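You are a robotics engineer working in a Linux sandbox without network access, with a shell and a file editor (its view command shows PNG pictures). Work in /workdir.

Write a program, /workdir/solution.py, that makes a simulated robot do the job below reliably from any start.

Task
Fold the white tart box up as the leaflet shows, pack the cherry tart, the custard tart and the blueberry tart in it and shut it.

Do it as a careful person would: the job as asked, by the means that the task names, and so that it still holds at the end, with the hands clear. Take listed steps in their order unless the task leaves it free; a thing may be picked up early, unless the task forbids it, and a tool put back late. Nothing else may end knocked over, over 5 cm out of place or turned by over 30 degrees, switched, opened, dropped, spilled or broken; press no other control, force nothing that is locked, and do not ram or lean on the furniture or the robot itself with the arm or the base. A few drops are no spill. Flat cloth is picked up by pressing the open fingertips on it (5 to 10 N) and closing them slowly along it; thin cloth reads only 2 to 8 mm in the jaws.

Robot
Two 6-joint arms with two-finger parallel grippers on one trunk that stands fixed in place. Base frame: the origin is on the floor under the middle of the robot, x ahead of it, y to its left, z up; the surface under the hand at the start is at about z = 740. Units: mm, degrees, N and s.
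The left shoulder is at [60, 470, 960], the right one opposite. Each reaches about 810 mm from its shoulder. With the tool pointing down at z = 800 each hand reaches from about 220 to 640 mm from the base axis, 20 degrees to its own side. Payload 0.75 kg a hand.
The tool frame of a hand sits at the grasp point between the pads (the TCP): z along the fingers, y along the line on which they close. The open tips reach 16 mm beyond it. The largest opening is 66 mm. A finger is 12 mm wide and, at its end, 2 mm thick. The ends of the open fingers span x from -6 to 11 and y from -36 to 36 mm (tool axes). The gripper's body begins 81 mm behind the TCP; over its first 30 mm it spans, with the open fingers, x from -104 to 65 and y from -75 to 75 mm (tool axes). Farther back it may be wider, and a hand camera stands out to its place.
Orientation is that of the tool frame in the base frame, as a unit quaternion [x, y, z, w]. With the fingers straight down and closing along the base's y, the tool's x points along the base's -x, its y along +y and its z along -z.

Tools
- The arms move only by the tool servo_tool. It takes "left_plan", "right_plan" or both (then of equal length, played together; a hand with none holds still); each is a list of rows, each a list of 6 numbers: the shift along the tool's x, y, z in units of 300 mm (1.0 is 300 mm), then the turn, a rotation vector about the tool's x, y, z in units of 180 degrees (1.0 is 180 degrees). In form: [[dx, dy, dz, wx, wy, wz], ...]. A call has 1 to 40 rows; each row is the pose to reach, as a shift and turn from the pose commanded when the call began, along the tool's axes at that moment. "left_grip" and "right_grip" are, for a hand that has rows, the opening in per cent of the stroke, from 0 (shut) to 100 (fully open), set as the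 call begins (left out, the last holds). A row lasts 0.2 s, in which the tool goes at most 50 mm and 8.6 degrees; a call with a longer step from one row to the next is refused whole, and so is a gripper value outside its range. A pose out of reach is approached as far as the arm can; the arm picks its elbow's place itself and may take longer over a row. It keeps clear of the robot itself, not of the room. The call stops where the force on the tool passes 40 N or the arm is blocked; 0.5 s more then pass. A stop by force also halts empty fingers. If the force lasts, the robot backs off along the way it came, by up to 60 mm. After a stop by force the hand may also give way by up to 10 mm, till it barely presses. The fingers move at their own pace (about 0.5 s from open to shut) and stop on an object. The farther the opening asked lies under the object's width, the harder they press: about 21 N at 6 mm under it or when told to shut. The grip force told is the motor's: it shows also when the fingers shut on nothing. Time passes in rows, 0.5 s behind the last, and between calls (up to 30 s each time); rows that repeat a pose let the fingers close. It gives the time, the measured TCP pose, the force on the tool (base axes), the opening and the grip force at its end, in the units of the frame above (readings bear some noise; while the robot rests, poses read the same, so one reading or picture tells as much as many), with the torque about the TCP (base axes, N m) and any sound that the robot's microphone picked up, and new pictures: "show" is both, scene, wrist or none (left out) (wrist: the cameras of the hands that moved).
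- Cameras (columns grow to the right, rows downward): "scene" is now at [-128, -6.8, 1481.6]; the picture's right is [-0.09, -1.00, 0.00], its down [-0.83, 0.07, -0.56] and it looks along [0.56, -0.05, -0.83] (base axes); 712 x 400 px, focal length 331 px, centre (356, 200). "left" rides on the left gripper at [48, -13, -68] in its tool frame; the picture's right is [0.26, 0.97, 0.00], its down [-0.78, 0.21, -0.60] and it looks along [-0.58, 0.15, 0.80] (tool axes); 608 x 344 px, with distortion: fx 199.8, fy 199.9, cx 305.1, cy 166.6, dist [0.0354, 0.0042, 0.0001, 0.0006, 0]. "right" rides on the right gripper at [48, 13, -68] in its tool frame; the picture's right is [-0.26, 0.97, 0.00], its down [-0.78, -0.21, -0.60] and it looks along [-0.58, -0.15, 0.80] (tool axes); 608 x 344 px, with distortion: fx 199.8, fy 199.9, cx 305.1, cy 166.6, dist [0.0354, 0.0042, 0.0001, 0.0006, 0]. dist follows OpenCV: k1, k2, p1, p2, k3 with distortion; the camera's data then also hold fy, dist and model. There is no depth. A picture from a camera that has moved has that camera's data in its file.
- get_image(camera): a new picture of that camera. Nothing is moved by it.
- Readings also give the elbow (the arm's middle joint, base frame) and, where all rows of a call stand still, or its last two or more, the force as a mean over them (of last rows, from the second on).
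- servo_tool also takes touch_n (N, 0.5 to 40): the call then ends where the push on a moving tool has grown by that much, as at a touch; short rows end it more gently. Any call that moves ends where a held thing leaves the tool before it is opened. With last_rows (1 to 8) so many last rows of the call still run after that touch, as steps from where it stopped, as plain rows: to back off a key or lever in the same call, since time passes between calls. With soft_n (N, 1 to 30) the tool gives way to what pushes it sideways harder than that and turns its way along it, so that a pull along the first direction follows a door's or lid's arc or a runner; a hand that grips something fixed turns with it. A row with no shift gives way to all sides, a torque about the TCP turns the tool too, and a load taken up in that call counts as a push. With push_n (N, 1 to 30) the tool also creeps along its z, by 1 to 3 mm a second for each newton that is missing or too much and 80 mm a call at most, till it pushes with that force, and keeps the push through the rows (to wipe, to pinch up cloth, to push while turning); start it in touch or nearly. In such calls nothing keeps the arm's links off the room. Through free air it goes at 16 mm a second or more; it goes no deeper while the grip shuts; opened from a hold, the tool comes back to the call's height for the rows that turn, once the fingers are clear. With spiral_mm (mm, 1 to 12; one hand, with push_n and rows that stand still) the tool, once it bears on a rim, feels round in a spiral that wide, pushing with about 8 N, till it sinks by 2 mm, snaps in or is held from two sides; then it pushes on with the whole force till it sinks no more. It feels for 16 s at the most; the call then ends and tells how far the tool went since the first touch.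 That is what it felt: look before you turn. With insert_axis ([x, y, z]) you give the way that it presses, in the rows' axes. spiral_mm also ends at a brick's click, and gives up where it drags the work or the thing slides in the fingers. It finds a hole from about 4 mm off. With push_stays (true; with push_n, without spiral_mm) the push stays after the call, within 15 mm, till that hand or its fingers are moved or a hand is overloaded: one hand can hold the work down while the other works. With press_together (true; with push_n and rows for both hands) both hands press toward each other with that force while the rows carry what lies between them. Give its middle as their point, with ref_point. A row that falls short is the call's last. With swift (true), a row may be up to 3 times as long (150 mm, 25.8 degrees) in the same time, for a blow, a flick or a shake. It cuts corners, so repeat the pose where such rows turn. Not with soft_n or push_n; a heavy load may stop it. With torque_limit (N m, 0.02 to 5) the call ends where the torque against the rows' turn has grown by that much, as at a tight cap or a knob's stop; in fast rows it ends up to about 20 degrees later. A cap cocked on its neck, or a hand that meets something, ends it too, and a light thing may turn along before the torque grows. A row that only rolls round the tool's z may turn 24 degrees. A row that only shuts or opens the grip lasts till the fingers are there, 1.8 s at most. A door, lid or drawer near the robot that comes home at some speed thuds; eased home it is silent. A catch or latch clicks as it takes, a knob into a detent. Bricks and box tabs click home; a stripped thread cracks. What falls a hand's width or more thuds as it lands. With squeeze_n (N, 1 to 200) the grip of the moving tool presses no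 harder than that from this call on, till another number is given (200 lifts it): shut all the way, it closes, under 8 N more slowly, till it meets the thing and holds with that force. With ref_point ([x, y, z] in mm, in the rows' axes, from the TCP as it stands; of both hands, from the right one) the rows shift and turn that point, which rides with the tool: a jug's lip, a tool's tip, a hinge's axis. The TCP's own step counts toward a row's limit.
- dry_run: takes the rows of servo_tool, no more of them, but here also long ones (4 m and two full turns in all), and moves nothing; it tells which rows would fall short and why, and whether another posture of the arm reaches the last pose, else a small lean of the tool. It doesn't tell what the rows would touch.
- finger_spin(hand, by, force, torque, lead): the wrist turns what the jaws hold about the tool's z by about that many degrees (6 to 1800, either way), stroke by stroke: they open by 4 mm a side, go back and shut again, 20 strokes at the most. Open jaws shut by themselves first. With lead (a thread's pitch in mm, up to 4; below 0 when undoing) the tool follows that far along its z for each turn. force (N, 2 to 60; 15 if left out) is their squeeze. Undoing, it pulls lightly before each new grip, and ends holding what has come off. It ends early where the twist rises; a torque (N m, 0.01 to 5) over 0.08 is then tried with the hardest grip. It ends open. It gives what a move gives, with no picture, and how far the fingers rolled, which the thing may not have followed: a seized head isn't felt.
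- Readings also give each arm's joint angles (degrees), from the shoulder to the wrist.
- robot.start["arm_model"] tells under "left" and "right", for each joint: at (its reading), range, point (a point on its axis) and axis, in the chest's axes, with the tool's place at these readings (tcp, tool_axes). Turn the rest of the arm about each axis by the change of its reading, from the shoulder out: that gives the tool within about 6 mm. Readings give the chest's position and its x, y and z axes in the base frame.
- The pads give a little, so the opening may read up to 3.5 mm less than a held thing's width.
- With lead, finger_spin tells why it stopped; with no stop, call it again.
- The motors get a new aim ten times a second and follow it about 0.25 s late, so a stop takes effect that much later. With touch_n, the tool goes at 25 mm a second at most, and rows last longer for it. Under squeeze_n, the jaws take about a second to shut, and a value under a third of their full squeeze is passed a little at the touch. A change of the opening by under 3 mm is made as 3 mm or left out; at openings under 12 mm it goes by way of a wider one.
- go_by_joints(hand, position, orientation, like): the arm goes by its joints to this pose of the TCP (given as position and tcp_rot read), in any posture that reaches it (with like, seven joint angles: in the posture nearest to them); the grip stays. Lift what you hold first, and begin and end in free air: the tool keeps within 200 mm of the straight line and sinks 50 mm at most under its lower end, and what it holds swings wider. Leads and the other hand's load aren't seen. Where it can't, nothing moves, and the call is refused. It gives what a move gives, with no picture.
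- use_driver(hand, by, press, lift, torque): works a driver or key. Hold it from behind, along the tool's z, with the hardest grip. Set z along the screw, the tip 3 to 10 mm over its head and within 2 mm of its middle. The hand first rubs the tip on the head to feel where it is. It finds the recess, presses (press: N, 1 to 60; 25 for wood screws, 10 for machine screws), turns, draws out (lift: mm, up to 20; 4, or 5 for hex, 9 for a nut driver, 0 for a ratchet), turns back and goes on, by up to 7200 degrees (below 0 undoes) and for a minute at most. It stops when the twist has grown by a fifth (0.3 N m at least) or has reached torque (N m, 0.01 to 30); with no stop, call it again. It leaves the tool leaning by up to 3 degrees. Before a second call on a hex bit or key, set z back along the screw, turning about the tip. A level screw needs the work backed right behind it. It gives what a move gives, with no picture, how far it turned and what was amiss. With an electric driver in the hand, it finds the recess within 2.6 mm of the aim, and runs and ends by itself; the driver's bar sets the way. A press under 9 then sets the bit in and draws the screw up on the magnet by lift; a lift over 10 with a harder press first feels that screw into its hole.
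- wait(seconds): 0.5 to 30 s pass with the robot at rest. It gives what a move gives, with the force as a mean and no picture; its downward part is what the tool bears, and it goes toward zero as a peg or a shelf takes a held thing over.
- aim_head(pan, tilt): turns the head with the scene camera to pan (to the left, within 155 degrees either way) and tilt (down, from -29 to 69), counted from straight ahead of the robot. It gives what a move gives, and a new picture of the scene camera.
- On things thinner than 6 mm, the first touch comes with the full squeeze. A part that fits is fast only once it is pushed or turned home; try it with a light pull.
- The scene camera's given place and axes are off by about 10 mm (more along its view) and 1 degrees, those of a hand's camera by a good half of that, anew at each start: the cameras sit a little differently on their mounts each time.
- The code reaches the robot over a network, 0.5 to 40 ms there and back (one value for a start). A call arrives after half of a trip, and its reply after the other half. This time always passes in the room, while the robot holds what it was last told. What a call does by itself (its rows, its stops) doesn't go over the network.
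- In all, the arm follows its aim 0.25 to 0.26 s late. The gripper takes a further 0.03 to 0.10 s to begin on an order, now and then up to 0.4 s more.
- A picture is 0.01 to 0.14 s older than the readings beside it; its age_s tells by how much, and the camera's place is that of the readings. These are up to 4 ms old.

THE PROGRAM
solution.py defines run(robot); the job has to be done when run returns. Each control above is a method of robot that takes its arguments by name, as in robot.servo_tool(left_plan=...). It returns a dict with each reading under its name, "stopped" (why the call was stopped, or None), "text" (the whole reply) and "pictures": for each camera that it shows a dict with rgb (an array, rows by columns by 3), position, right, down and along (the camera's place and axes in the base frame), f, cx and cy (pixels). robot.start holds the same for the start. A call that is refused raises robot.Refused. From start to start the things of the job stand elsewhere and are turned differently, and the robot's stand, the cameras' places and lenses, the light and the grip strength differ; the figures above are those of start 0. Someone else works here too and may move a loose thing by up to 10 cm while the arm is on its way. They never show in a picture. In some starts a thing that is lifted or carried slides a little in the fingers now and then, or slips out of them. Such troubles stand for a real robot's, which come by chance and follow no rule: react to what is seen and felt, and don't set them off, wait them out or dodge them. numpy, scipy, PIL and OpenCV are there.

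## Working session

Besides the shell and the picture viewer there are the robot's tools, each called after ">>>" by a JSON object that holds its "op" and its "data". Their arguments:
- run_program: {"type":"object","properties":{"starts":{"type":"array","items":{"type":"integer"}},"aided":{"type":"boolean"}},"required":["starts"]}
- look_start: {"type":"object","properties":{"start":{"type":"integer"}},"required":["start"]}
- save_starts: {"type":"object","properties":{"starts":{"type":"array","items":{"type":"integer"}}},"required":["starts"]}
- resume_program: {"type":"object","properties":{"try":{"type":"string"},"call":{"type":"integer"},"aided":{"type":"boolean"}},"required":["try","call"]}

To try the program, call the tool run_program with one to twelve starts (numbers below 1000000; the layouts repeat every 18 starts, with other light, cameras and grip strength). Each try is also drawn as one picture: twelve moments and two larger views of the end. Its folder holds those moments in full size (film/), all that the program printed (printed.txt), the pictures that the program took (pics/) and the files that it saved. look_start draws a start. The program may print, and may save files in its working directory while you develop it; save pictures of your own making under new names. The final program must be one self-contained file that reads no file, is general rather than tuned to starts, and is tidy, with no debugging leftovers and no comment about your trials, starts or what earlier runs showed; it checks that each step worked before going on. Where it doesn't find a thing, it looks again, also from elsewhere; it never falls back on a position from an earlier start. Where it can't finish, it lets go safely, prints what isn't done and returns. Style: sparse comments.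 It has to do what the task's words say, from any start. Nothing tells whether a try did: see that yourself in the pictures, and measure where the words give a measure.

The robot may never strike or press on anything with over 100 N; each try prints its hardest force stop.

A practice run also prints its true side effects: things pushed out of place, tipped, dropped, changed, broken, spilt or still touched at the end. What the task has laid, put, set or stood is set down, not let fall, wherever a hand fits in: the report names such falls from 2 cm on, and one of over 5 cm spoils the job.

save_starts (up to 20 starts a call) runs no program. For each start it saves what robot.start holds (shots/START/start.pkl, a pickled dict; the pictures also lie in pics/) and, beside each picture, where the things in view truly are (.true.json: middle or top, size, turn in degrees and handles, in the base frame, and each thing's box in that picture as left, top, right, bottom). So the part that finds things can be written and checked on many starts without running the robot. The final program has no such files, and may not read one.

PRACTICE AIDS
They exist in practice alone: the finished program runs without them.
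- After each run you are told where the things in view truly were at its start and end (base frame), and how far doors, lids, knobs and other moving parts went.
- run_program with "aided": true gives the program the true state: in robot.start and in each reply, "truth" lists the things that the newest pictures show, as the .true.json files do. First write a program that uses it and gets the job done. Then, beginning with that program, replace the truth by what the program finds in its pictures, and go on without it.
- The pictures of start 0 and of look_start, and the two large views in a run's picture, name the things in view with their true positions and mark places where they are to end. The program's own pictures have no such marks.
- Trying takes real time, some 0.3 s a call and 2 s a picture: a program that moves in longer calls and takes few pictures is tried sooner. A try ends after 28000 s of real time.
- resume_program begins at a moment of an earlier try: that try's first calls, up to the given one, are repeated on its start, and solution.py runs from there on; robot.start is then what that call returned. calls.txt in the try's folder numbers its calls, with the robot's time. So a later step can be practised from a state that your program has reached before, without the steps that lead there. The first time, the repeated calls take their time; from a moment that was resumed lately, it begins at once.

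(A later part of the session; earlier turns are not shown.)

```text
start 136: the program ran to its end; ended at 1626 s after 987 calls; force stops 1, the hardest at 40 N; side effects: none; picture: runs/088_start136/film.png
truly, at the start (base frame, mm): white tart box middle [427.0, 34.0, 741.0], turned 1.0 degrees; cherry tart middle [333.0, -248.0, 751.0], turned -47.0 degrees; white tart box inside top [427.0, 36.0, 743.0], turned 1.0 degrees; custard tart middle [454.0, -297.0, 751.0], turned -66.0 degrees; blueberry tart middle [640.0, -253.0, 751.0], turned 46.0 degrees; white tart box left side middle [316.0, 32.0, 741.0], turned to -0.0 degrees (shut 90.0, open 0.0); white tart box left back ear middle [315.0, 148.0, 741.0], turned to 0.0 degrees (shut 90.0, open 0.0); white tart box back wall middle [426.0, 150.0, 741.0], turned to -0.0 degrees (shut 90.0, open 0.0); white tart box left front ear middle [318.0, -83.0, 741.0], turned to -0.0 degrees (shut 90.0, open 0.0); white tart box front wall middle [429.0, -82.0, 741.0], turned to -0.0 degrees (shut 90.0, open 0.0); white tart box right side middle [538.0, 36.0, 741.0], turned to -0.0 degrees (shut 90.0, open 0.0); white tart box wall top middle [429.0, -112.0, 741.0], turned to -0.0 degrees (shut 90.0, open 0.0); white tart box left lid wing middle [324.0, 262.0, 741.0], turned to 0.0 degrees (shut 90.0, open 0.0); white tart box inner wall middle [430.0, -141.0, 741.0], turned to -0.0 degrees (shut 90.0, open 0.0); white tart box right back ear middle [536.0, 151.0, 741.0], turned to 0.0 degrees (shut 90.0, open 0.0); white tart box lid middle [424.0, 260.0, 741.0], turned to 0.0 degrees (shut 90.0, open 0.0)
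truly, at the end (base frame, mm): white tart box middle [434.0, -20.0, 741.0], turned 8.0 degrees; white tart box wall top middle [446.0, -105.0, 795.0], turned to 89.3 degrees (shut 90.0, open 0.0); white tart box front wall middle [446.0, -109.0, 768.0], turned to 89.5 degrees (shut 90.0, open 0.0); white tart box inner wall middle [445.0, -102.0, 768.0], turned to 90.0 degrees (shut 90.0, open 0.0); white tart box back wall middle [422.0, 69.0, 768.0], turned to 87.8 degrees (shut 90.0, open 0.0)
truly, parts that move: white tart box left side turns from 90 (shut) to 0 (open) degrees: -0 at the start, -0 to 157.5 on the way, 90.6 at the end; white tart box left back ear turns from 90 (shut) to 0 (open) degrees: 0 at the start, -67.3 to 149.6 on the way, 90 at the end; white tart box back wall turns from 90 (shut) to 0 (open) degrees: -0 at the start, -1.1 to 90.5 on the way, 87.8 at the end; white tart box left front ear turns from 90 (shut) to 0 (open) degrees: -0 at the start, -67.3 to 149.4 on the way, 89.6 at the end; white tart box front wall turns from 90 (shut) to 0 (open) degrees: -0 at the start, -0.1 to 90.8 on the way, 89.5 at the end; white tart box right side turns from 90 (shut) to 0 (open) degrees: -0 at the start, -0 to 155.8 on the way, 90 at the end; white tart box wall top turns from 90 (shut) to 0 (open) degrees: -0 at the start, -0.3 to 97.5 on the way, 89.3 at the end; white tart box left lid wing turns from 90 (shut) to 0 (open) degrees: 0 at the start, 0 to 154.9 on the way, 90.4 at the end
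fold the far side: the left hand was stopped (stopped in row 2 (left hand): the force on the tool passed its limit at 40 N (the readings are from after the stop); the commanded pose is now the measured one)
The box is folded, packed and shut.

start 137: the program ran to its end; ended at 1510 s after 927 calls; force stops 1, the hardest at 40 N; side effects: none; picture: runs/088_start137/film.png
truly, at the start (base frame, mm): white tart box middle [302.0, 188.0, 741.0], turned 64.0 degrees; cherry tart middle [466.0, -59.0, 751.0], turned -46.0 degrees; white tart box inside top [300.0, 189.0, 743.0], turned 64.0 degrees; custard tart middle [563.0, -214.0, 751.0], turned -103.0 degrees; blueberry tart middle [591.0, 178.0, 751.0], turned -136.0 degrees; white tart box left front ear middle [357.0, 39.0, 741.0], turned to -0.0 degrees (shut 90.0, open 0.0); white tart box left side middle [254.0, 88.0, 741.0], turned to -0.0 degrees (shut 90.0, open 0.0); white tart box right front ear middle [454.0, 238.0, 741.0], turned to -0.0 degrees (shut 90.0, open 0.0); white tart box front wall middle [406.0, 138.0, 741.0], turned to -0.0 degrees (shut 90.0, open 0.0); white tart box right side middle [350.0, 288.0, 741.0], turned to -0.0 degrees (shut 90.0, open 0.0); white tart box wall top middle [433.0, 125.0, 741.0], turned to -0.0 degrees (shut 90.0, open 0.0); white tart box inner wall middle [460.0, 112.0, 741.0], turned to -0.0 degrees (shut 90.0, open 0.0); white tart box right back ear middle [246.0, 338.0, 741.0], turned to 0.0 degrees (shut 90.0, open 0.0); white tart box back wall middle [198.0, 238.0, 741.0], turned to -0.0 degrees (shut 90.0, open 0.0); leaflet middle [629.0, 384.0, 873.0], turned -44.0 degrees
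truly, at the end (base frame, mm): white tart box middle [411.0, -16.0, 741.0], turned 15.0 degrees; leaflet middle [629.0, 384.0, 873.0], turned -44.0 degrees; white tart box wall top middle [433.0, -100.0, 795.0], turned to 81.7 degrees (shut 90.0, open 0.0); white tart box front wall middle [434.0, -103.0, 768.0], turned to 89.5 degrees (shut 90.0, open 0.0); white tart box inner wall middle [432.0, -96.0, 769.0], turned to 97.4 degrees (shut 90.0, open 0.0); white tart box back wall middle [388.0, 71.0, 768.0], turned to 87.7 degrees (shut 90.0, open 0.0); white tart box left side middle [330.0, -38.0, 768.0], turned to 89.9 degrees (shut 90.0, open 0.0)
truly, parts that move: white tart box left front ear turns from 90 (shut) to 0 (open) degrees: -0 at the start, -69.7 to 149.3 on the way, 89.6 at the end; white tart box left side turns from 90 (shut) to 0 (open) degrees: -0 at the start, -0 to 158.4 on the way, 89.9 at the end; white tart box right front ear turns from 90 (shut) to 0 (open) degrees: -0 at the start, -71.1 to 150.6 on the way, 89.6 at the end; white tart box front wall turns from 90 (shut) to 0 (open) degrees: -0 at the start, -0.1 to 90.5 on the way, 89.5 at the end; white tart box right side turns from 90 (shut) to 0 (open) degrees: -0 at the start, -0 to 158.7 on the way, 90 at the end; white tart box wall top turns from 90 (shut) to 0 (open) degrees: -0 at the start, -0.6 to 97.9 on the way, 81.7 at the end; white tart box inner wall turns from 90 (shut) to 0 (open) degrees: -0 at the start, -0.2 to 109.4 on the way, 97.4 at the end; white tart box right back ear turns from 90 (shut) to 0 (open) degrees: 0 at the start, -71.1 to 149.9 on the way, 90 at the end
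The box is folded, packed and shut.
```

```bash
cd /workdir && cat work/ends.py && OMP_NUM_THREADS=1 python work/ends.py 088 && ls runs/088_start126 runs/088_start126/film && ls runs/088_start126/pics | tail -20
```

```text
import sys, cv2, glob, numpy as np, re
ims=[]
for d in sorted(glob.glob('runs/%s_*'%sys.argv[1]), key=lambda d:int(re.findall(r'\d+$',d)[0])):
    ps=sorted(glob.glob(d+'/pics/*_scene.png'), key=lambda p:int(p.split('/')[-1].split('_')[0]))
    # last scene picture, and the last one before the lid was tipped
    lefts=sorted(glob.glob(d+'/pics/*.png'), key=lambda p:int(p.split('/')[-1].split('_')[0]))
    im=cv2.imread(ps[-1])[110:270,270:470]
    im=cv2.resize(im,(375,300),interpolation=cv2.INTER_CUBIC)
    cv2.putText(im,d.split('_')[-1],(5,18),0,.6,(0,255,255),2)
    ims.append(im)
while len(ims)%4: ims.append(np.zeros_like(ims[0]))
cv2.imwrite('/tmp/ends.png',np.vstack([np.hstack(ims[i:i+4]) for i in range(0,len(ims),4)]))
runs/088_start126:
calls.txt
film
film.png
pics
printed.txt
solution.py

runs/088_start126/film:
00_0s.png
01_451s.png
02_756s.png
03_1039s.png
04_1206s.png
05_1330s.png
06_1406s.png
07_1494s.png
08_1553s.png
09_1602s.png
10_1618s.png
11_1689s.png
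967_right.json
967_right.png
970_scene.json
970_scene.png
971_scene.json
971_scene.png
974_right.json
974_right.png
977_right.json
977_right.png
982_scene.json
982_scene.png
990_right.json
990_right.png
993_scene.json
993_scene.png
994_scene.json
994_scene.png
997_right.json
997_right.png
```

View /tmp/ends.png

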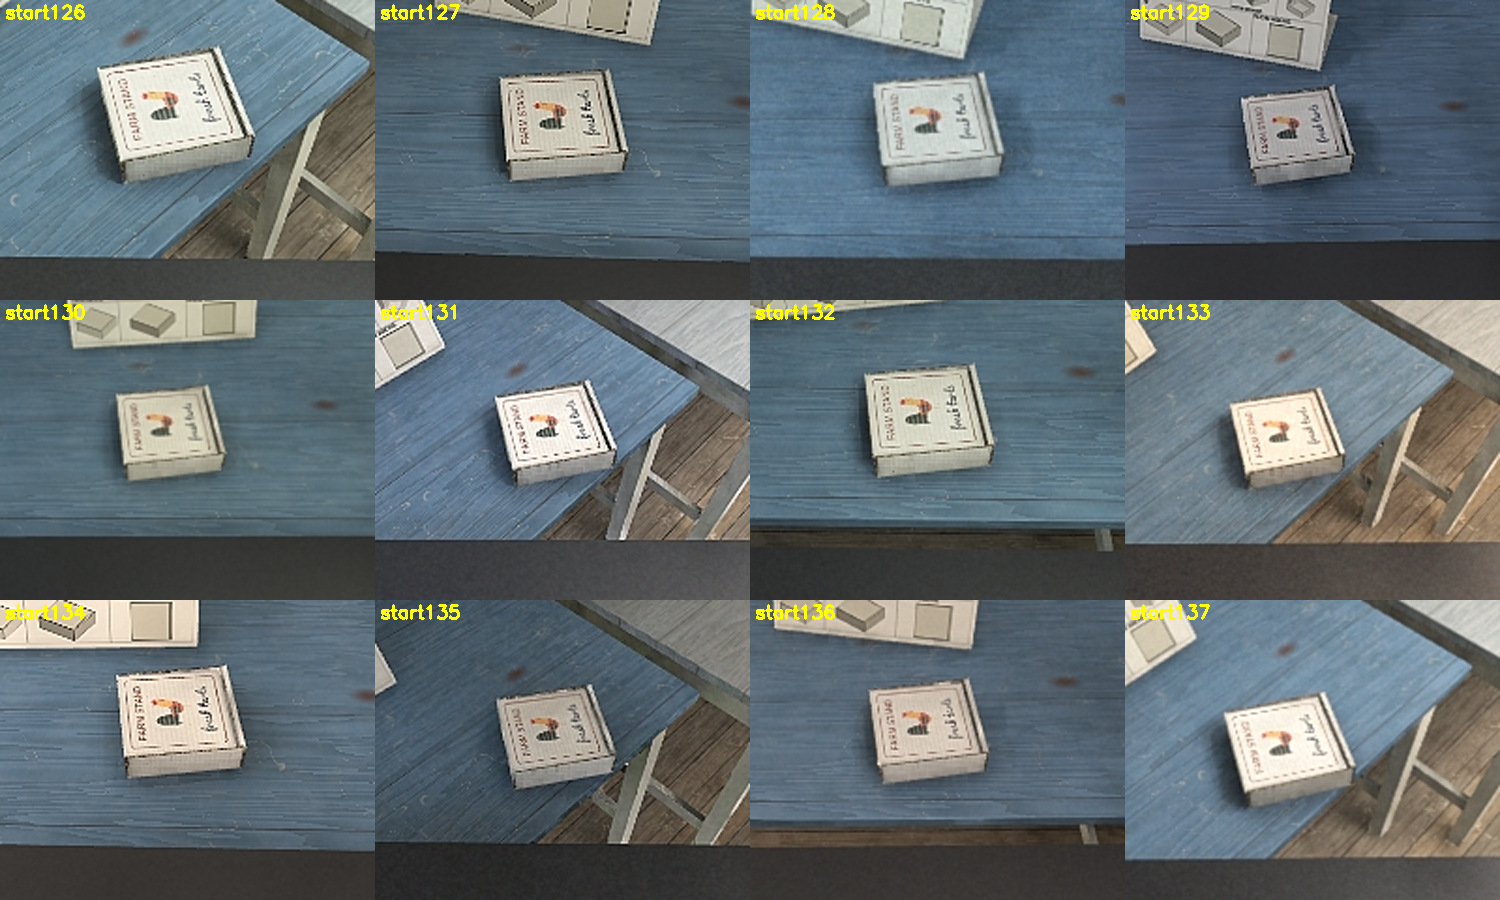

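```bash
cd /workdir && cat > work/insides.py <<'E'
import sys, cv2, glob, numpy as np, re
ims=[]
for d in sorted(glob.glob('runs/%s_*'%sys.argv[1]), key=lambda d:int(re.findall(r'\d+$',d)[0])):
    ps=sorted(glob.glob(d+'/pics/*_scene.png'), key=lambda p:int(p.split('/')[-1].split('_')[0]))
    p=ps[-int(sys.argv[2])]
    im=cv2.imread(p)[120:256,285:455]
    im=cv2.resize(im,(375,300),interpolation=cv2.INTER_CUBIC)
    cv2.putText(im,d.split('_')[-1]+' '+p.split('/')[-1][:4],(5,18),0,.6,(0,255,255),2)
    ims.append(im)
while len(ims)%4: ims.append(np.zeros_like(ims[0]))
cv2.imwrite('/tmp/insides.png',np.vstack([np.hstack(ims[i:i+4]) for i in range(0,len(ims),4)]))
E
OMP_NUM_THREADS=1 python work/insides.py 088 4; for d in runs/088_start12[6-8]; do ls $d/pics/*_scene.png | sed 's/.*\///' | sort -n | tail -8 | tr '\n' ' '; echo; done
```

```text
1007_scene.png 1017_scene.png 1018_scene.png 1021_scene.png 1029_scene.png 1037_scene.png 1049_scene.png 1063_scene.png 
940_scene.png 949_scene.png 950_scene.png 953_scene.png 962_scene.png 970_scene.png 983_scene.png 997_scene.png 
867_scene.png 878_scene.png 879_scene.png 882_scene.png 888_scene.png 896_scene.png 909_scene.png 923_scene.png 
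```

View /tmp/insides.png

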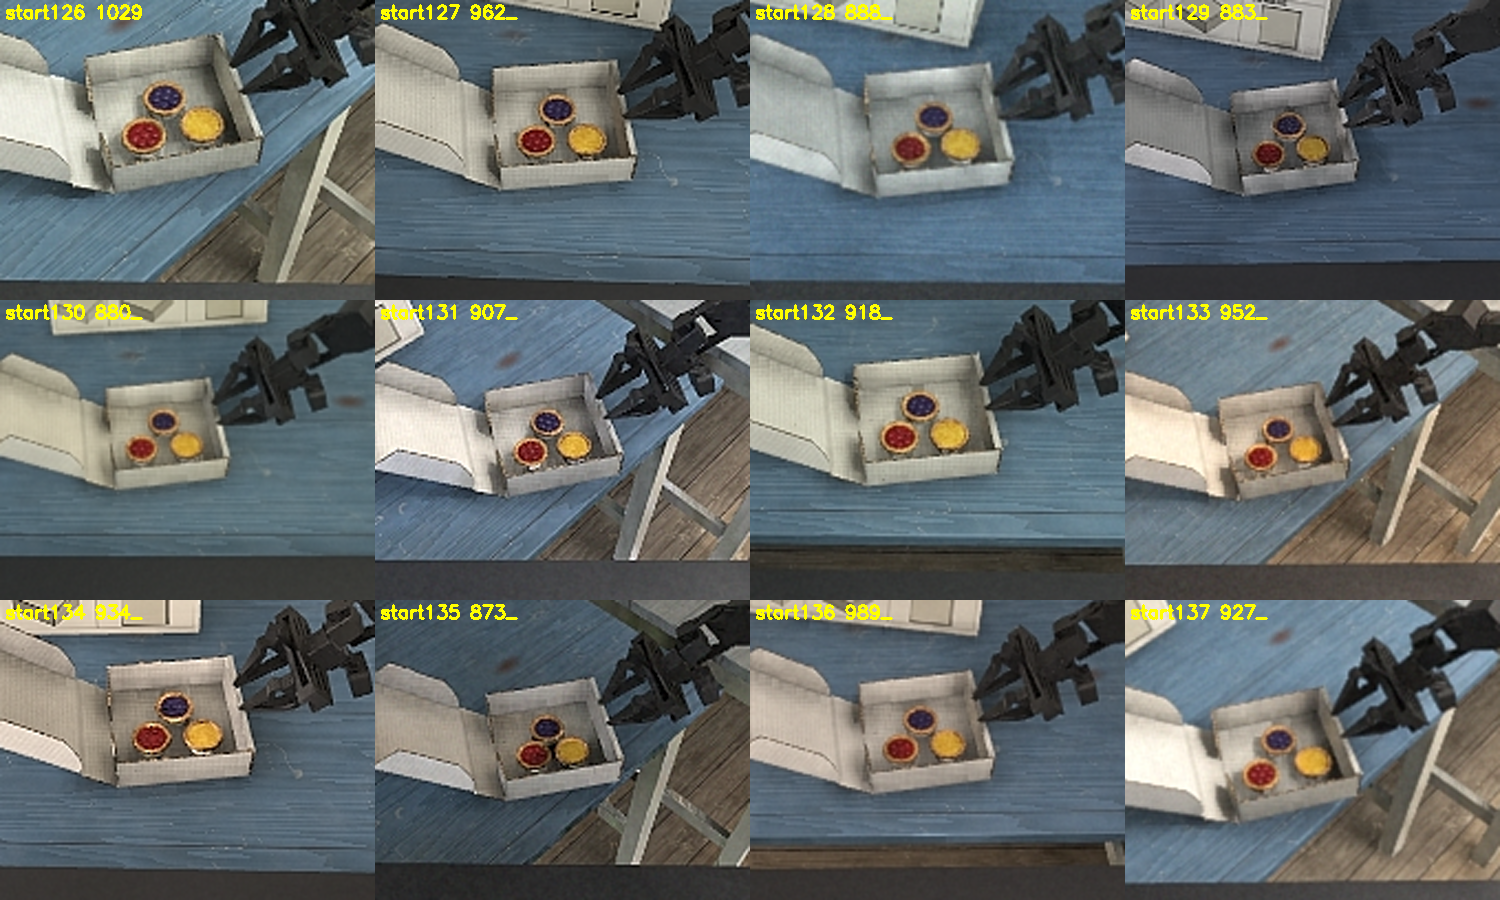

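```bash
cd /workdir && cat src/b_box.py src/c_see.py
```

```text
# ---------------------------------------------------------------- the box

# Blank frame: origin under the middle of the base, x to the front wall, y to the far side.
CARD = 3.


def mirrored(half):
    half = np.array(half, float)
    return np.vstack([half, half[::-1] * [1, -1]])


def make_panels():
    """name: (parent, crease frame with y outward, outline on the flat blank)"""
    def crease(x, y, outward):
        return pose(rz(outward - 90), [x, y, CARD / 2])

    panels = {
        'base': (None, None, mirrored([(89.1, 84), (-89, 84)])),
        'front': ('base', crease(89.1, 0, 0), mirrored([(142.3, 85.2), (89.1, 85.2)])),
        'top': ('front', crease(142.3, 0, 0), mirrored([(149, 81.3), (142.3, 81.3)])),
        'inner': ('top', crease(149, 0, 0),
                  mirrored([(200, 27), (203, 30), (203, 61), (200, 64), (200, 78.6), (149, 81.3)])),
        'back': ('base', crease(-89, 0, 180), mirrored([(-89, 84), (-142, 84)])),
        'lid': ('back', crease(-142, 0, 180), mirrored([(-142, 79.4), (-310.4, 79.4)])),
        'flap': ('lid', crease(-310.4, 0, 180), mirrored([(-310.4, 75), (-356, 63.5)]))}
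    side = np.array([(86.3, 84), (86.3, 137.2), (-86.3, 137.2), (-86.3, 84)])
    ear = np.array([(85.7, 87), (145.7, 87), (145.7, 125.3), (125.5, 135.1), (85.7, 135.1)])
    wing = np.array([(-148.5, 79.4), (-150, 87), (-158, 99.5), (-174, 112), (-197.5, 124.7), (-286.5, 124.7),
                     (-304, 79.4)])
    for name, s in (('near', -1), ('far', 1)):
        panels[name + ' side'] = ('base', crease(0, 84 * s, 90 * s), (side * [1, s])[::s])
        panels[name + ' wing'] = ('lid', crease(-242, 79.4 * s, 90 * s), (wing * [1, s])[::s])
        for end, e in (('front', 1), ('back', -1)):
            panels['%s %s ear' % (name, end)] = (name + ' side', crease(85.7 * e, 111 * s, 90 - 90 * e),
                                                 (ear * [e, s])[::e * s])
    return panels


PANELS = make_panels()
CREASES = list(PANELS)[1:]
LOCKED = {'front': 90., 'top': 81., 'inner': 98., 'near side': 90., 'far side': 90., 'near front ear': 90.,
          'far front ear': 90.}


def length_of(name):
    _, crease, outline = PANELS[name]
    return tf(inv(crease), np.c_[outline, np.zeros(len(outline))])[:, 1].max()


def along_outline(outline, spacing):
    return np.vstack([np.linspace(a, b, int(norm(b - a) / spacing) + 1, endpoint=False)
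                      for a, b in zip(outline, np.roll(outline, -1, 0))])


RIMS = {name: along_outline(np.c_[p[2], np.full(len(p[2]), CARD / 2)], 12) for name, p in PANELS.items()}


class Box:
    def __init__(self, base, angle=()):
        self.base = base
        self.angle = dict.fromkeys(CREASES, 0.)
        self.angle.update(angle)

    def slack(self):
        """By how much each crease may have moved by itself."""
        locked = self.angle['inner'] > 85
        return np.array([.01 if abs(a) < 1 or locked and name in LOCKED else 2. for name, a in self.angle.items()])

    def frames(self):
        """For each panel, the pose that takes it from the flat blank to the room."""
        out = {'base': self.base}
        for name in CREASES:
            parent, crease, _ = PANELS[name]
            out[name] = out[parent] @ crease @ pose(rx(self.angle[name])) @ inv(crease)
        return out

    def crease(self, name):
        return self.frames()[PANELS[name][0]] @ PANELS[name][1]

    def corners(self):
        return [tf(F, np.c_[PANELS[name][2], np.full(len(PANELS[name][2]), CARD / 2)])
                for name, F in self.frames().items()]

    def rims(self, but=()):
        return np.vstack([tf(F, RIMS[name]) for name, F in self.frames().items() if name not in but])


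def span(name, low, high):
    return [{name: angle} for angle in np.arange(low, high + 1, 4.)]


# ---------------------------------------------------------------- pictures

def told_pose(picture):
    u, _, vt = np.linalg.svd(np.c_[picture['right'], picture['down'], picture['along']])
    return pose(u @ vt, picture['position'])


def nudge(x):
    return pose(rotv(x[3:]), x[:3])


def disc(radius):
    return cv2.getStructuringElement(cv2.MORPH_ELLIPSE, (2 * radius + 1,) * 2)


class View:
    """A picture and the pose of its camera, which is known within `slack` (mm, degrees)."""

    def __init__(self, picture, camera, slack):
        self.lens, self.camera, self.slack = picture, camera, np.repeat(slack, 3)
        rgb = cv2.GaussianBlur(np.float32(picture['rgb']), (0, 0), .6)
        total = rgb.sum(2) + 10
        tint, green = (rgb[..., 2] - rgb[..., 0]) / total, rgb[..., 1] / total - 1 / 3
        pale = (abs(tint + .025) < .07) & (abs(green) < .025)
        level = np.percentile(np.append(total[pale], 500), 93)
        self.rgb = rgb / np.median(np.vstack([rgb[pale & (total > .85 * level)], [level / 3] * 3]), 0)
        light = self.rgb.mean(2)
        self.tint = (self.rgb[..., 2] - self.rgb[..., 0]) / (3 * light + .05)
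        self.table = (self.tint > .07) & (light > .2)
        dark = np.uint8((light < .42) & ~self.table)
        size = 1 if picture['f'] > 220 else 3
        self.hidden = cv2.dilate(cv2.morphologyEx(dark, cv2.MORPH_OPEN, disc(size)), disc(2)) > 0
        self.card = (light > .42) & (abs(self.tint) < .06)
        self.floor = (self.tint < -.06) & (light > .2)

    def project(self, P):
        Q, lens = tf(inv(self.camera), P), self.lens
        x, y = np.moveaxis(Q[..., :2] / np.maximum(Q[..., 2:], 1), -1, 0)
        k1, k2, p1, p2, k3 = lens.get('dist', np.zeros(5))
        r2 = np.minimum(x * x + y * y, 9)
        d = 1 + r2 * (k1 + r2 * (k2 + r2 * k3))
        x, y = x * d + 2 * p1 * x * y + p2 * (r2 + 2 * x * x), y * d + p1 * (r2 + 2 * y * y) + 2 * p2 * x * y
        return np.stack([lens['f'] * x + lens['cx'], lens.get('fy', lens['f']) * y + lens['cy']], -1) - .5

    def sample(self, image, u, outside=0):
        return map_coordinates(np.float32(image), [u[..., 1], u[..., 0]], order=1, cval=outside)

    def shows(self, P):
        """Whether some points all lie within the picture."""
        return self.sample(np.ones(self.card.shape), self.project(P)).min() > 0

    def overhead(self, image, grid, z=CARD):
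        """An image redrawn as seen from above, for things at height z."""
        u = np.float32(self.project(np.dstack([grid.points, np.full(grid.shape, TABLE + z)])))
        return cv2.remap(np.float32(image), u[..., 0], u[..., 1], cv2.INTER_LINEAR)


class Grid:
    """Square cells on the table."""

    def __init__(self, centre, half, cell):
        steps = np.arange(-int(half / cell), int(half / cell) + 1) * cell
        self.points = np.stack(np.meshgrid(steps, steps), -1) + np.asarray(centre, float)[:2]
        self.shape, self.cell = self.points.shape[:2], cell

    def index(self, P):
        return (np.asarray(P)[..., :2] - self.points[0, 0]) / self.cell

    def paint(self, polygons):
        mask = np.zeros(self.shape, np.uint8)
        for P in polygons:
            cv2.fillPoly(mask, [np.int32(self.index(P) * 16)], 1, shift=4)
        return mask

    def distance(self, mask):
        """How far each cell lies outside a mask; negative inside."""
        outside, inside = (cv2.distanceTransform(np.uint8(m), cv2.DIST_L2, 5) for m in (mask == 0, mask > 0))
        return np.clip(outside - inside, -999, 999) * self.cell

    def read(self, field, P):
        i = self.index(np.reshape(P, (-1, np.shape(P)[-1])))
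        return map_coordinates(field, [i[:, 1], i[:, 0]], order=1, mode='nearest')


# ---------------------------------------------------------------- seeing the box

def make_marks():
    """Points along all panel rims: panel, place, outward direction, and whether the rim is a cut edge."""
    marks = []
    for i, (name, (_, _, outline)) in enumerate(PANELS.items()):
        creases = [c for n, (parent, c, _) in PANELS.items() if c is not None and name in (n, parent)]
        for a, b in zip(outline, np.roll(outline, -1, 0)):
            out = unit([a[1] - b[1], b[0] - a[0], 0]) * -np.sign(cv2.contourArea(np.float32(outline), True))
            cut = not any(abs(tf(inv(c), [[*a, 0], [*b, 0]])[:, 1]).max() < 1 for c in creases)
            n = int(norm(b - a) / 6)
            marks += [(i, *(a + (b - a) * (k + .5) / n), CARD / 2, *out, cut) for k in range(n)]
    marks = np.array(marks)
    return marks[:, 0].astype(int), marks[:, 1:4], marks[:, 4:7], marks[:, 7] > 0


def make_borders(outline):
    """Lines (a, b, c) round a panel, with a x + b y + c positive outside."""
    hull = cv2.convexHull(np.float32(outline))[:, 0]
    out = np.array([unit(d[::-1] * [1, -1]) for d in np.roll(hull, -1, 0) - hull])
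    return np.c_[out, -(out * hull).sum(1)]


def hangs_on(name, crease):
    return name is not None and (name == crease or hangs_on(PANELS[name][0], crease))


MARK_PANEL, MARK_PLACE, MARK_OUT, MARK_CUT = make_marks()
BORDERS = [make_borders(p[2]) for p in PANELS.values()]
MOVES = np.array([[hangs_on(name, crease) for crease in CREASES] for name in PANELS])


def first_hit(frames, eye, P, own):
    """How far beyond P the rays from the eye first meet a panel other than their own."""
    ray = P - eye
    length, hit = norm(ray, axis=1), np.full(len(P), np.inf)
    for i, (F, border) in enumerate(zip(frames, BORDERS)):
        e, d = tf(inv(F), eye), ray @ F[:3, :3]
        t = (CARD / 2 - e[2]) / (d[:, 2] + 1e-9)
        inside = ((e[:2] + t[:, None] * d[:, :2]) @ border[:, :2].T + border[:, 2]).max(1) < .5
        hit = np.where(inside & (t > 0) & (own != i), np.minimum(hit, (t - 1) * length), hit)
    return hit


class Edges:
    """The rims that a view should show of a box, and how much of an edge there is at offsets across them."""

    def __init__(self, view, box, reach):
        frames, eye = np.array(list(box.frames().values())), view.camera[:3, 3]
        F = frames[MARK_PANEL]
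        middle = np.einsum('nij,nj->ni', F[:, :3, :3], MARK_PLACE) + F[:, :3, 3]
        out = np.einsum('nij,nj->ni', F[:, :3, :3], MARK_OUT)
        face = F[:, :3, 2] * np.sign(((eye - middle) * F[:, :3, 2]).sum(1))[:, None] * CARD / 2
        P = middle + face
        u = view.project(P)
        slope = np.stack([view.project(P + d) - u for d in np.eye(3)], 1)
        along = np.einsum('ni,nij->nj', np.cross(out, face), slope)
        across = along[:, ::-1] * [1, -1] / (norm(along, axis=1, keepdims=True) + 1e-9)
        across *= np.sign(np.einsum('ni,nij,nj->n', out, slope, across))[:, None]
        slope = np.einsum('nij,nj->ni', slope, across)
        scale = norm(slope, axis=1) + 1e-9
        cut = np.maximum(-2 * (face * slope).sum(1), 0) * MARK_CUT
        way = slope / scale[:, None] ** 2
        behind = first_hit(frames, eye, P + way * (cut + 2)[:, None], MARK_PANEL)
        on_card = behind < np.inf
        seen = ((first_hit(frames, eye, P, MARK_PANEL) > -4) & (MARK_CUT | ~on_card) & (behind > 7)
                & (tf(inv(view.camera), P)[:, 2] > 30) & (view.sample(view.hidden, u, 1) < .5))
        self.panel, self.points, self.slope = MARK_PANEL[seen], P[seen], slope[seen]
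        self.weight = np.minimum(norm(along, axis=1)[seen], 1) ** .5
        self.offsets = np.arange(-reach, reach + .1, .5)
        u, across, cut, on_card = u[seen, None], across[seen, None], cut[seen, None], on_card[seen, None]

        def at(image, offset, outside=0):
            return view.sample(image, u + across * (self.offsets + offset)[..., None], outside)

        red = view.rgb[..., 0]
        step = at(red, -1) - at(red, 1)
        line = np.minimum(at(red, -1.5), at(red, cut + 1.5)) - at(red, cut / 2)
        shade = abs(at(red, cut / 2 - 1) - at(red, cut / 2 + 1)) * (cut < 1.6) * np.where(cut > .4, .6, 1)
        clear = (at(view.hidden, -1, 1) + at(view.hidden, cut + 1, 1) < .5) * (1 - at(view.table, -2.5))
        ground = np.maximum(at(view.table, cut + 2.5), .8 * at(view.floor, cut + 2.5))
        self.strength = clear * np.where(on_card, np.maximum(line * (cut > .4), shade) / .12, step / .25 * ground)
        self.outline = ~on_card[:, 0]
        self.astray = at(view.table, -2.5)[:, len(self.offsets) // 2]
        self.spills = at(view.card, cut + 2.5)[:, len(self.offsets) // 2] * self.outline

    def score(self):
        return self.weight @ (np.clip(self.strength.max(1), 0, 1) - .3 - .7 * self.astray - .4 * self.spills)

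    def nearest(self):
        """The offset of the best edge across each rim point, and the weight that it deserves."""
        s, rows = self.strength, np.arange(len(self.points))
        k = (np.minimum(s, 1 + s / 4) * (1 - .4 * (self.offsets / self.offsets[-1]) ** 2))[:, 1:-1].argmax(1) + 1
        before, peak, after = s[rows, k - 1], s[rows, k], s[rows, k + 1]
        offset = self.offsets[k] + np.clip(.25 * (before - after) / np.minimum(before - 2 * peak + after, -1e-6),
                                           -.5, .5)
        good = (peak > .35) & (np.minimum(before, after) > .4 * peak)
        return offset, good * np.minimum(peak, 1) * self.weight * np.where(self.outline, 1, .6)


def fit(box, views, slack, reaches=(4, 3, 2, 2)):
    """Move the box, its creases and the cameras, each within its slack, until the rims lie on the pictures' edges.
    Gives what the pictures tell about these (an information matrix), and the share of the rims that were found."""
    slack = np.concatenate([slack] + [view.slack for view in views])
    moved, first = np.zeros(len(slack)), 3 + len(CREASES)
    for reach in reaches:
        rows, offsets, weights, expected = [], [], [], 1e-9
        creases = np.array([box.crease(name) for name in CREASES])
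        for i, view in enumerate(views):
            edges = Edges(view, box, reach)
            g, P, C = edges.slope, edges.points, view.camera
            J = np.zeros((len(P), len(slack)))
            J[:, :2], J[:, 2] = g[:, :2], rad(np.cross(P - box.base[:3, 3], g)[:, 2])
            turns = np.cross(creases[:, :3, 0], P[:, None] - creases[:, :3, 3])
            J[:, 3:first] = rad((turns * g[:, None]).sum(2)) * MOVES[edges.panel]
            J[:, first + 6 * i:first + 6 * i + 6] = -np.c_[g @ C[:3, :3], rad(np.cross(P - C[:3, 3], g) @ C[:3, :3])]
            offset, weight = edges.nearest()
            rows.append(J), offsets.append(offset), weights.append(weight)
            expected += (edges.weight * np.where(edges.outline, 1, .6)).sum()
        J, offsets, weights = np.vstack(rows), np.concatenate(offsets), np.concatenate(weights)
        x = np.zeros(len(slack))
        for spread in np.geomspace(reach / 2, max(.6, reach / 6), 5):
            w = weights / (1 + ((offsets - J @ x) / spread) ** 2) / max(1, reach / 4) ** 2
            told = J.T @ (J * w[:, None])
            x = np.linalg.solve(told + np.diag(slack ** -2.), J.T @ (w * offsets) - moved / slack ** 2)
        moved += x
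        box.base = shift(x[0], x[1], 0) @ box.base @ pose(rz(x[2]))
        for name, turn in zip(CREASES, x[3:]):
            box.angle[name] += turn
        for view, change in zip(views, x[first:].reshape(-1, 6)):
            view.camera = view.camera @ nudge(change)
    return told, weights @ (abs(offsets - J @ x) < 1) / expected


class Hidden(dict):
    """A guess that puts a panel out of sight, where it can't score with edges."""


def scan(box, views, guesses):
    """Set some creases to the guess that suits the pictures best."""
    def score(guess):
        shape = Box(box.base, {**box.angle, **guess})
        edges = [Edges(view, shape, 1 if view.lens['f'] > 220 else 2.5) for view in views]
        return sum(some.score() for some in edges) + 11 * isinstance(guess, Hidden)

    box.angle.update(max(guesses, key=score))


def search(box, view, radius, turns):
    """The pose, within a radius and some turns, at which the box's silhouette suits the picture best."""
    cell, eye, start = 4, view.camera[:3, 3], box.base
    near, wide = Grid(start[:3, 3], 440, cell), Grid(start[:3, 3], 440 + radius, cell)
    contrast = view.overhead(1. * view.card - view.table, wide)
    found = []
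    for turn in turns:
        box.base = start @ pose(rz(turn))
        shadows = [eye + (P - eye) * (eye[2] - TABLE - CARD) / np.maximum(eye[2] - P[:, 2:], 30)
                   for P in box.corners()]
        distance = near.distance(near.paint(shadows))
        match = cv2.matchTemplate(contrast, np.float32(-np.sign(distance) * (abs(distance) < 22)), cv2.TM_CCORR)
        _, score, _, index = cv2.minMaxLoc(match)
        found.append((score, turn, *(np.array(index) - len(match) // 2) * cell))
    box.base = start
    _, turn, x, y = max(found)
    return shift(x, y, 0) @ start @ pose(rz(turn))


# ---------------------------------------------------------------- seeing the table and the tarts

class Room:
    """The table top, and the leaflet that stands on it."""

    def __init__(self):
        self.grid = Grid((500, 50), 800, 5)
        self.outline = np.zeros((0, 2))
        self.obstacle, self.lean = np.full(self.grid.shape, 999.), np.zeros(3)

    def seen(self, view, image):
        return np.uint8(view.overhead(image, self.grid, 0) > .5) * (self.grid.points[..., 0] > 235)

    def add_table(self, view, box):
        grid = self.grid
        blank = grid.distance(grid.paint(box.corners()))
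        blue = cv2.morphologyEx(self.seen(view, view.table), cv2.MORPH_OPEN, disc(3))
        labels = cv2.connectedComponents(np.uint8(blue | (blank < 25)))[1]
        joined = grid.points[(labels == labels.flat[blank.argmin()]) & (blue > 0)]
        self.outline = cv2.convexHull(np.float32(np.vstack([joined, box.base[:2, 3], self.outline])))[:, 0]
        self.edge = -grid.distance(grid.paint([self.outline]))

    def add_leaflet(self, view, box):
        grid = self.grid
        free = (self.edge > 0) & (grid.distance(grid.paint(box.corners())) > 12)
        other = cv2.morphologyEx(free * self.seen(view, ~view.table & ~view.hidden), cv2.MORPH_CLOSE, disc(1))
        other = cv2.morphologyEx(other, cv2.MORPH_OPEN, disc(8))
        if other.any():
            ways = np.array([[cos(a), sin(a), 0] for a in range(-80, 81, 2)])
            depths = grid.points[other > 0] @ ways[:, :2].T
            self.lean = .4 * ways[(depths < depths.min(0) + 15).sum(0).argmax()]
            self.obstacle = grid.distance(other)

    def support(self, P):
        """How far the outermost of some points is from the table's edge."""
        return self.grid.read(self.edge, P).min()

    def gap(self, P):
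        """How near some points come to the leaflet, which leans back from its foot."""
        P = np.reshape(P, (-1, 3))
        height = P[:, 2] - TABLE
        return np.maximum(self.grid.read(self.obstacle, P - height[:, None] * self.lean), height - 275).min()


TARTS = ('cherry', 'custard', 'blueberry')
UP = np.array([0, 0, 1.])
CIRCLE = np.array([[cos(a), sin(a), 0] for a in range(0, 360, 15)])
CRUST = 23.5 * CIRCLE + 6.5 * UP  # from the middle of the tart
CUP = np.vstack([19 * CIRCLE - 11 * UP, 22 * CIRCLE + 3 * UP])
# A tart stands, lies on its side, or lies upside down.
LIES = ([pose(p=11 * UP)] + [pose(rz(way) @ ry(66), 22 * UP) for way in range(0, 360, 15)] + [pose(ry(180), 11 * UP)])


def upright(tart):
    return tart[2, 2] > .9


def crust_pattern(eye, tart, cell):
    """How a tart shows in an image redrawn from above: weights on its crust, and on what is round it."""
    grid = Grid(tart[:3, 3], 60, cell)

    def outside(points):
        P = tf(tart, points)
        shadow = eye + (P - eye) * (eye[2] - TABLE - 18) / (eye[2] - P[:, 2:])
        return grid.distance(grid.paint([cv2.convexHull(np.float32(shadow[:, :2]))[:, 0]]))

    distance = outside(CRUST)
    crust, around = (np.float32(np.clip(1 - abs(distance - middle) / 5, 0, 1)) for middle in (0, 9))
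    if tf(inv(tart), eye)[2] < 0:
        cup = outside(CUP)
        return crust * (cup > 0), np.maximum(around, cup < -3)
    return crust, around


def likeliest_lie(view, warm, spot):
    """The pose of a tart near a spot that accounts for most crust, and how clear that crust is."""
    patch, guesses = view.overhead(warm, Grid(spot, 96, 1.5), 18), []
    for lie in LIES:
        crust, around = crust_pattern(view.camera[:3, 3], shift(*spot, TABLE) @ lie, 1.5)
        match = cv2.matchTemplate(patch, crust - .6 * around, cv2.TM_CCORR)
        _, total, _, index = cv2.minMaxLoc(match)
        tart = shift(*spot + (np.array(index) - len(match) // 2) * 1.5, TABLE) @ lie
        guesses.append(((total - .12 * crust.sum()) * (1.2 if upright(lie) else 1), tart, total / (crust.sum() + 1)))
    return max(guesses, key=lambda guess: guess[0])[1:]


def find_tarts(view, grid, allowed):
    """Things with a rim of crust, the clearest first: (how clear, pose, colour of the filling)."""
    warm, eye = np.clip((view.rgb[..., 0] - view.rgb[..., 2] - .03) / .22, 0, 1), view.camera[:3, 3]
    crust, around = crust_pattern(eye, shift(*eye[:2], TABLE) @ LIES[0], grid.cell)
    rings = cv2.filter2D(view.overhead(warm, grid, 18), -1, crust / crust.sum() - around / around.sum(),
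                         borderType=cv2.BORDER_CONSTANT)
    peaks = (rings > .05) & (rings == cv2.dilate(rings, disc(int(30 / grid.cell))))
    found = []
    for spot in islice(filter(allowed, grid.points[peaks][np.argsort(-rings[peaks])]), 10):
        tart, clear = likeliest_lie(view, warm, spot)
        filling = view.project(tf(tart, np.vstack([radius * CIRCLE + 8 * UP for radius in (6, 10, 14)])))
        if all(apart(tart, other, (0, 0, 0))[0] > 35 for _, other, _ in found):
            found.append((clear, tart, [np.median(view.sample(view.rgb[..., i], filling)) for i in range(3)]))
    return sorted(found, key=lambda tart: -tart[0])


def kind_of(colour):
    _, green, blue = np.divide(colour, sum(colour) + 1e-6)
    return 'blueberry' if blue > .31 else 'custard' if green > .31 else 'cherry'


# ---------------------------------------------------------------- calibration

class Calibration:
    """Where the arms and cameras truly are, reckoned from their sights of the box."""
    ARM = np.r_[2, .7, .7, 3, 2, 2, [.2] * 6, 3.5, 3.5, 6, [.5] * 3]
    HEAD = np.array([10, 10, 18, 1, 1, 1.])

    def __init__(self, arms, start):
        self.arms, self.head = arms, np.zeros(6)
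        self.mounts = {hand: inv(read_pose(start, hand)) @ told_pose(start['pictures'][hand]) for hand in arms}
        self.places, self.sights = [], []

    def joints(self, name, picture):
        if name == 'scene':
            return told_pose(picture)
        return refine(name, self.arms[name].q, told_pose(picture) @ inv(self.mounts[name]))

    def camera(self, name, joints):
        if name == 'scene':
            return joints @ nudge(self.head)
        arm = self.arms[name]
        return fk(name, joints + arm.error(joints)) @ self.mounts[name] @ nudge(arm.cal[12:])

    def add(self, name, view, box, told):
        doubt = np.linalg.inv(told + np.diag(np.r_[[1e6] * 3, box.slack() ** -2., [1e-4] * 3, [1e-2] * 3]))[-6:, -6:]
        doubt += np.diag(np.repeat([.5, .12] if name in self.arms else [.3, .02], 3) ** 2)
        self.sights.append((name, self.joints(name, view.lens), len(self.places) - 1, inv(view.camera) @ box.base,
                            np.linalg.cholesky(np.linalg.inv(doubt)).T))

    def solve(self):
        spread = np.r_[self.ARM, self.ARM, self.HEAD]

        def misses(x):
            self.arms['left'].cal, self.arms['right'].cal, self.head = x[:18], x[18:36], x[36:42]
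            self.places = list(x[42:].reshape(-1, 3))
            out = [x[:42] / spread, (x - start)[42:] / 1e3]
            for name, joints, k, seen, weight in self.sights:
                D = seen @ inv(flat_pose(*self.places[k])) @ self.camera(name, joints)
                miss = weight @ np.r_[D[:3, 3], deg(cv2.Rodrigues(D[:3, :3])[0][:, 0])]
                out.append(miss / (1 + miss @ miss / 20) ** .25)
            return np.concatenate(out)

        start = np.concatenate([self.arms['left'].cal, self.arms['right'].cal, self.head, *self.places])
        misses(least_squares(misses, start, method='lm', xtol=1e-5, ftol=1e-4).x)
```

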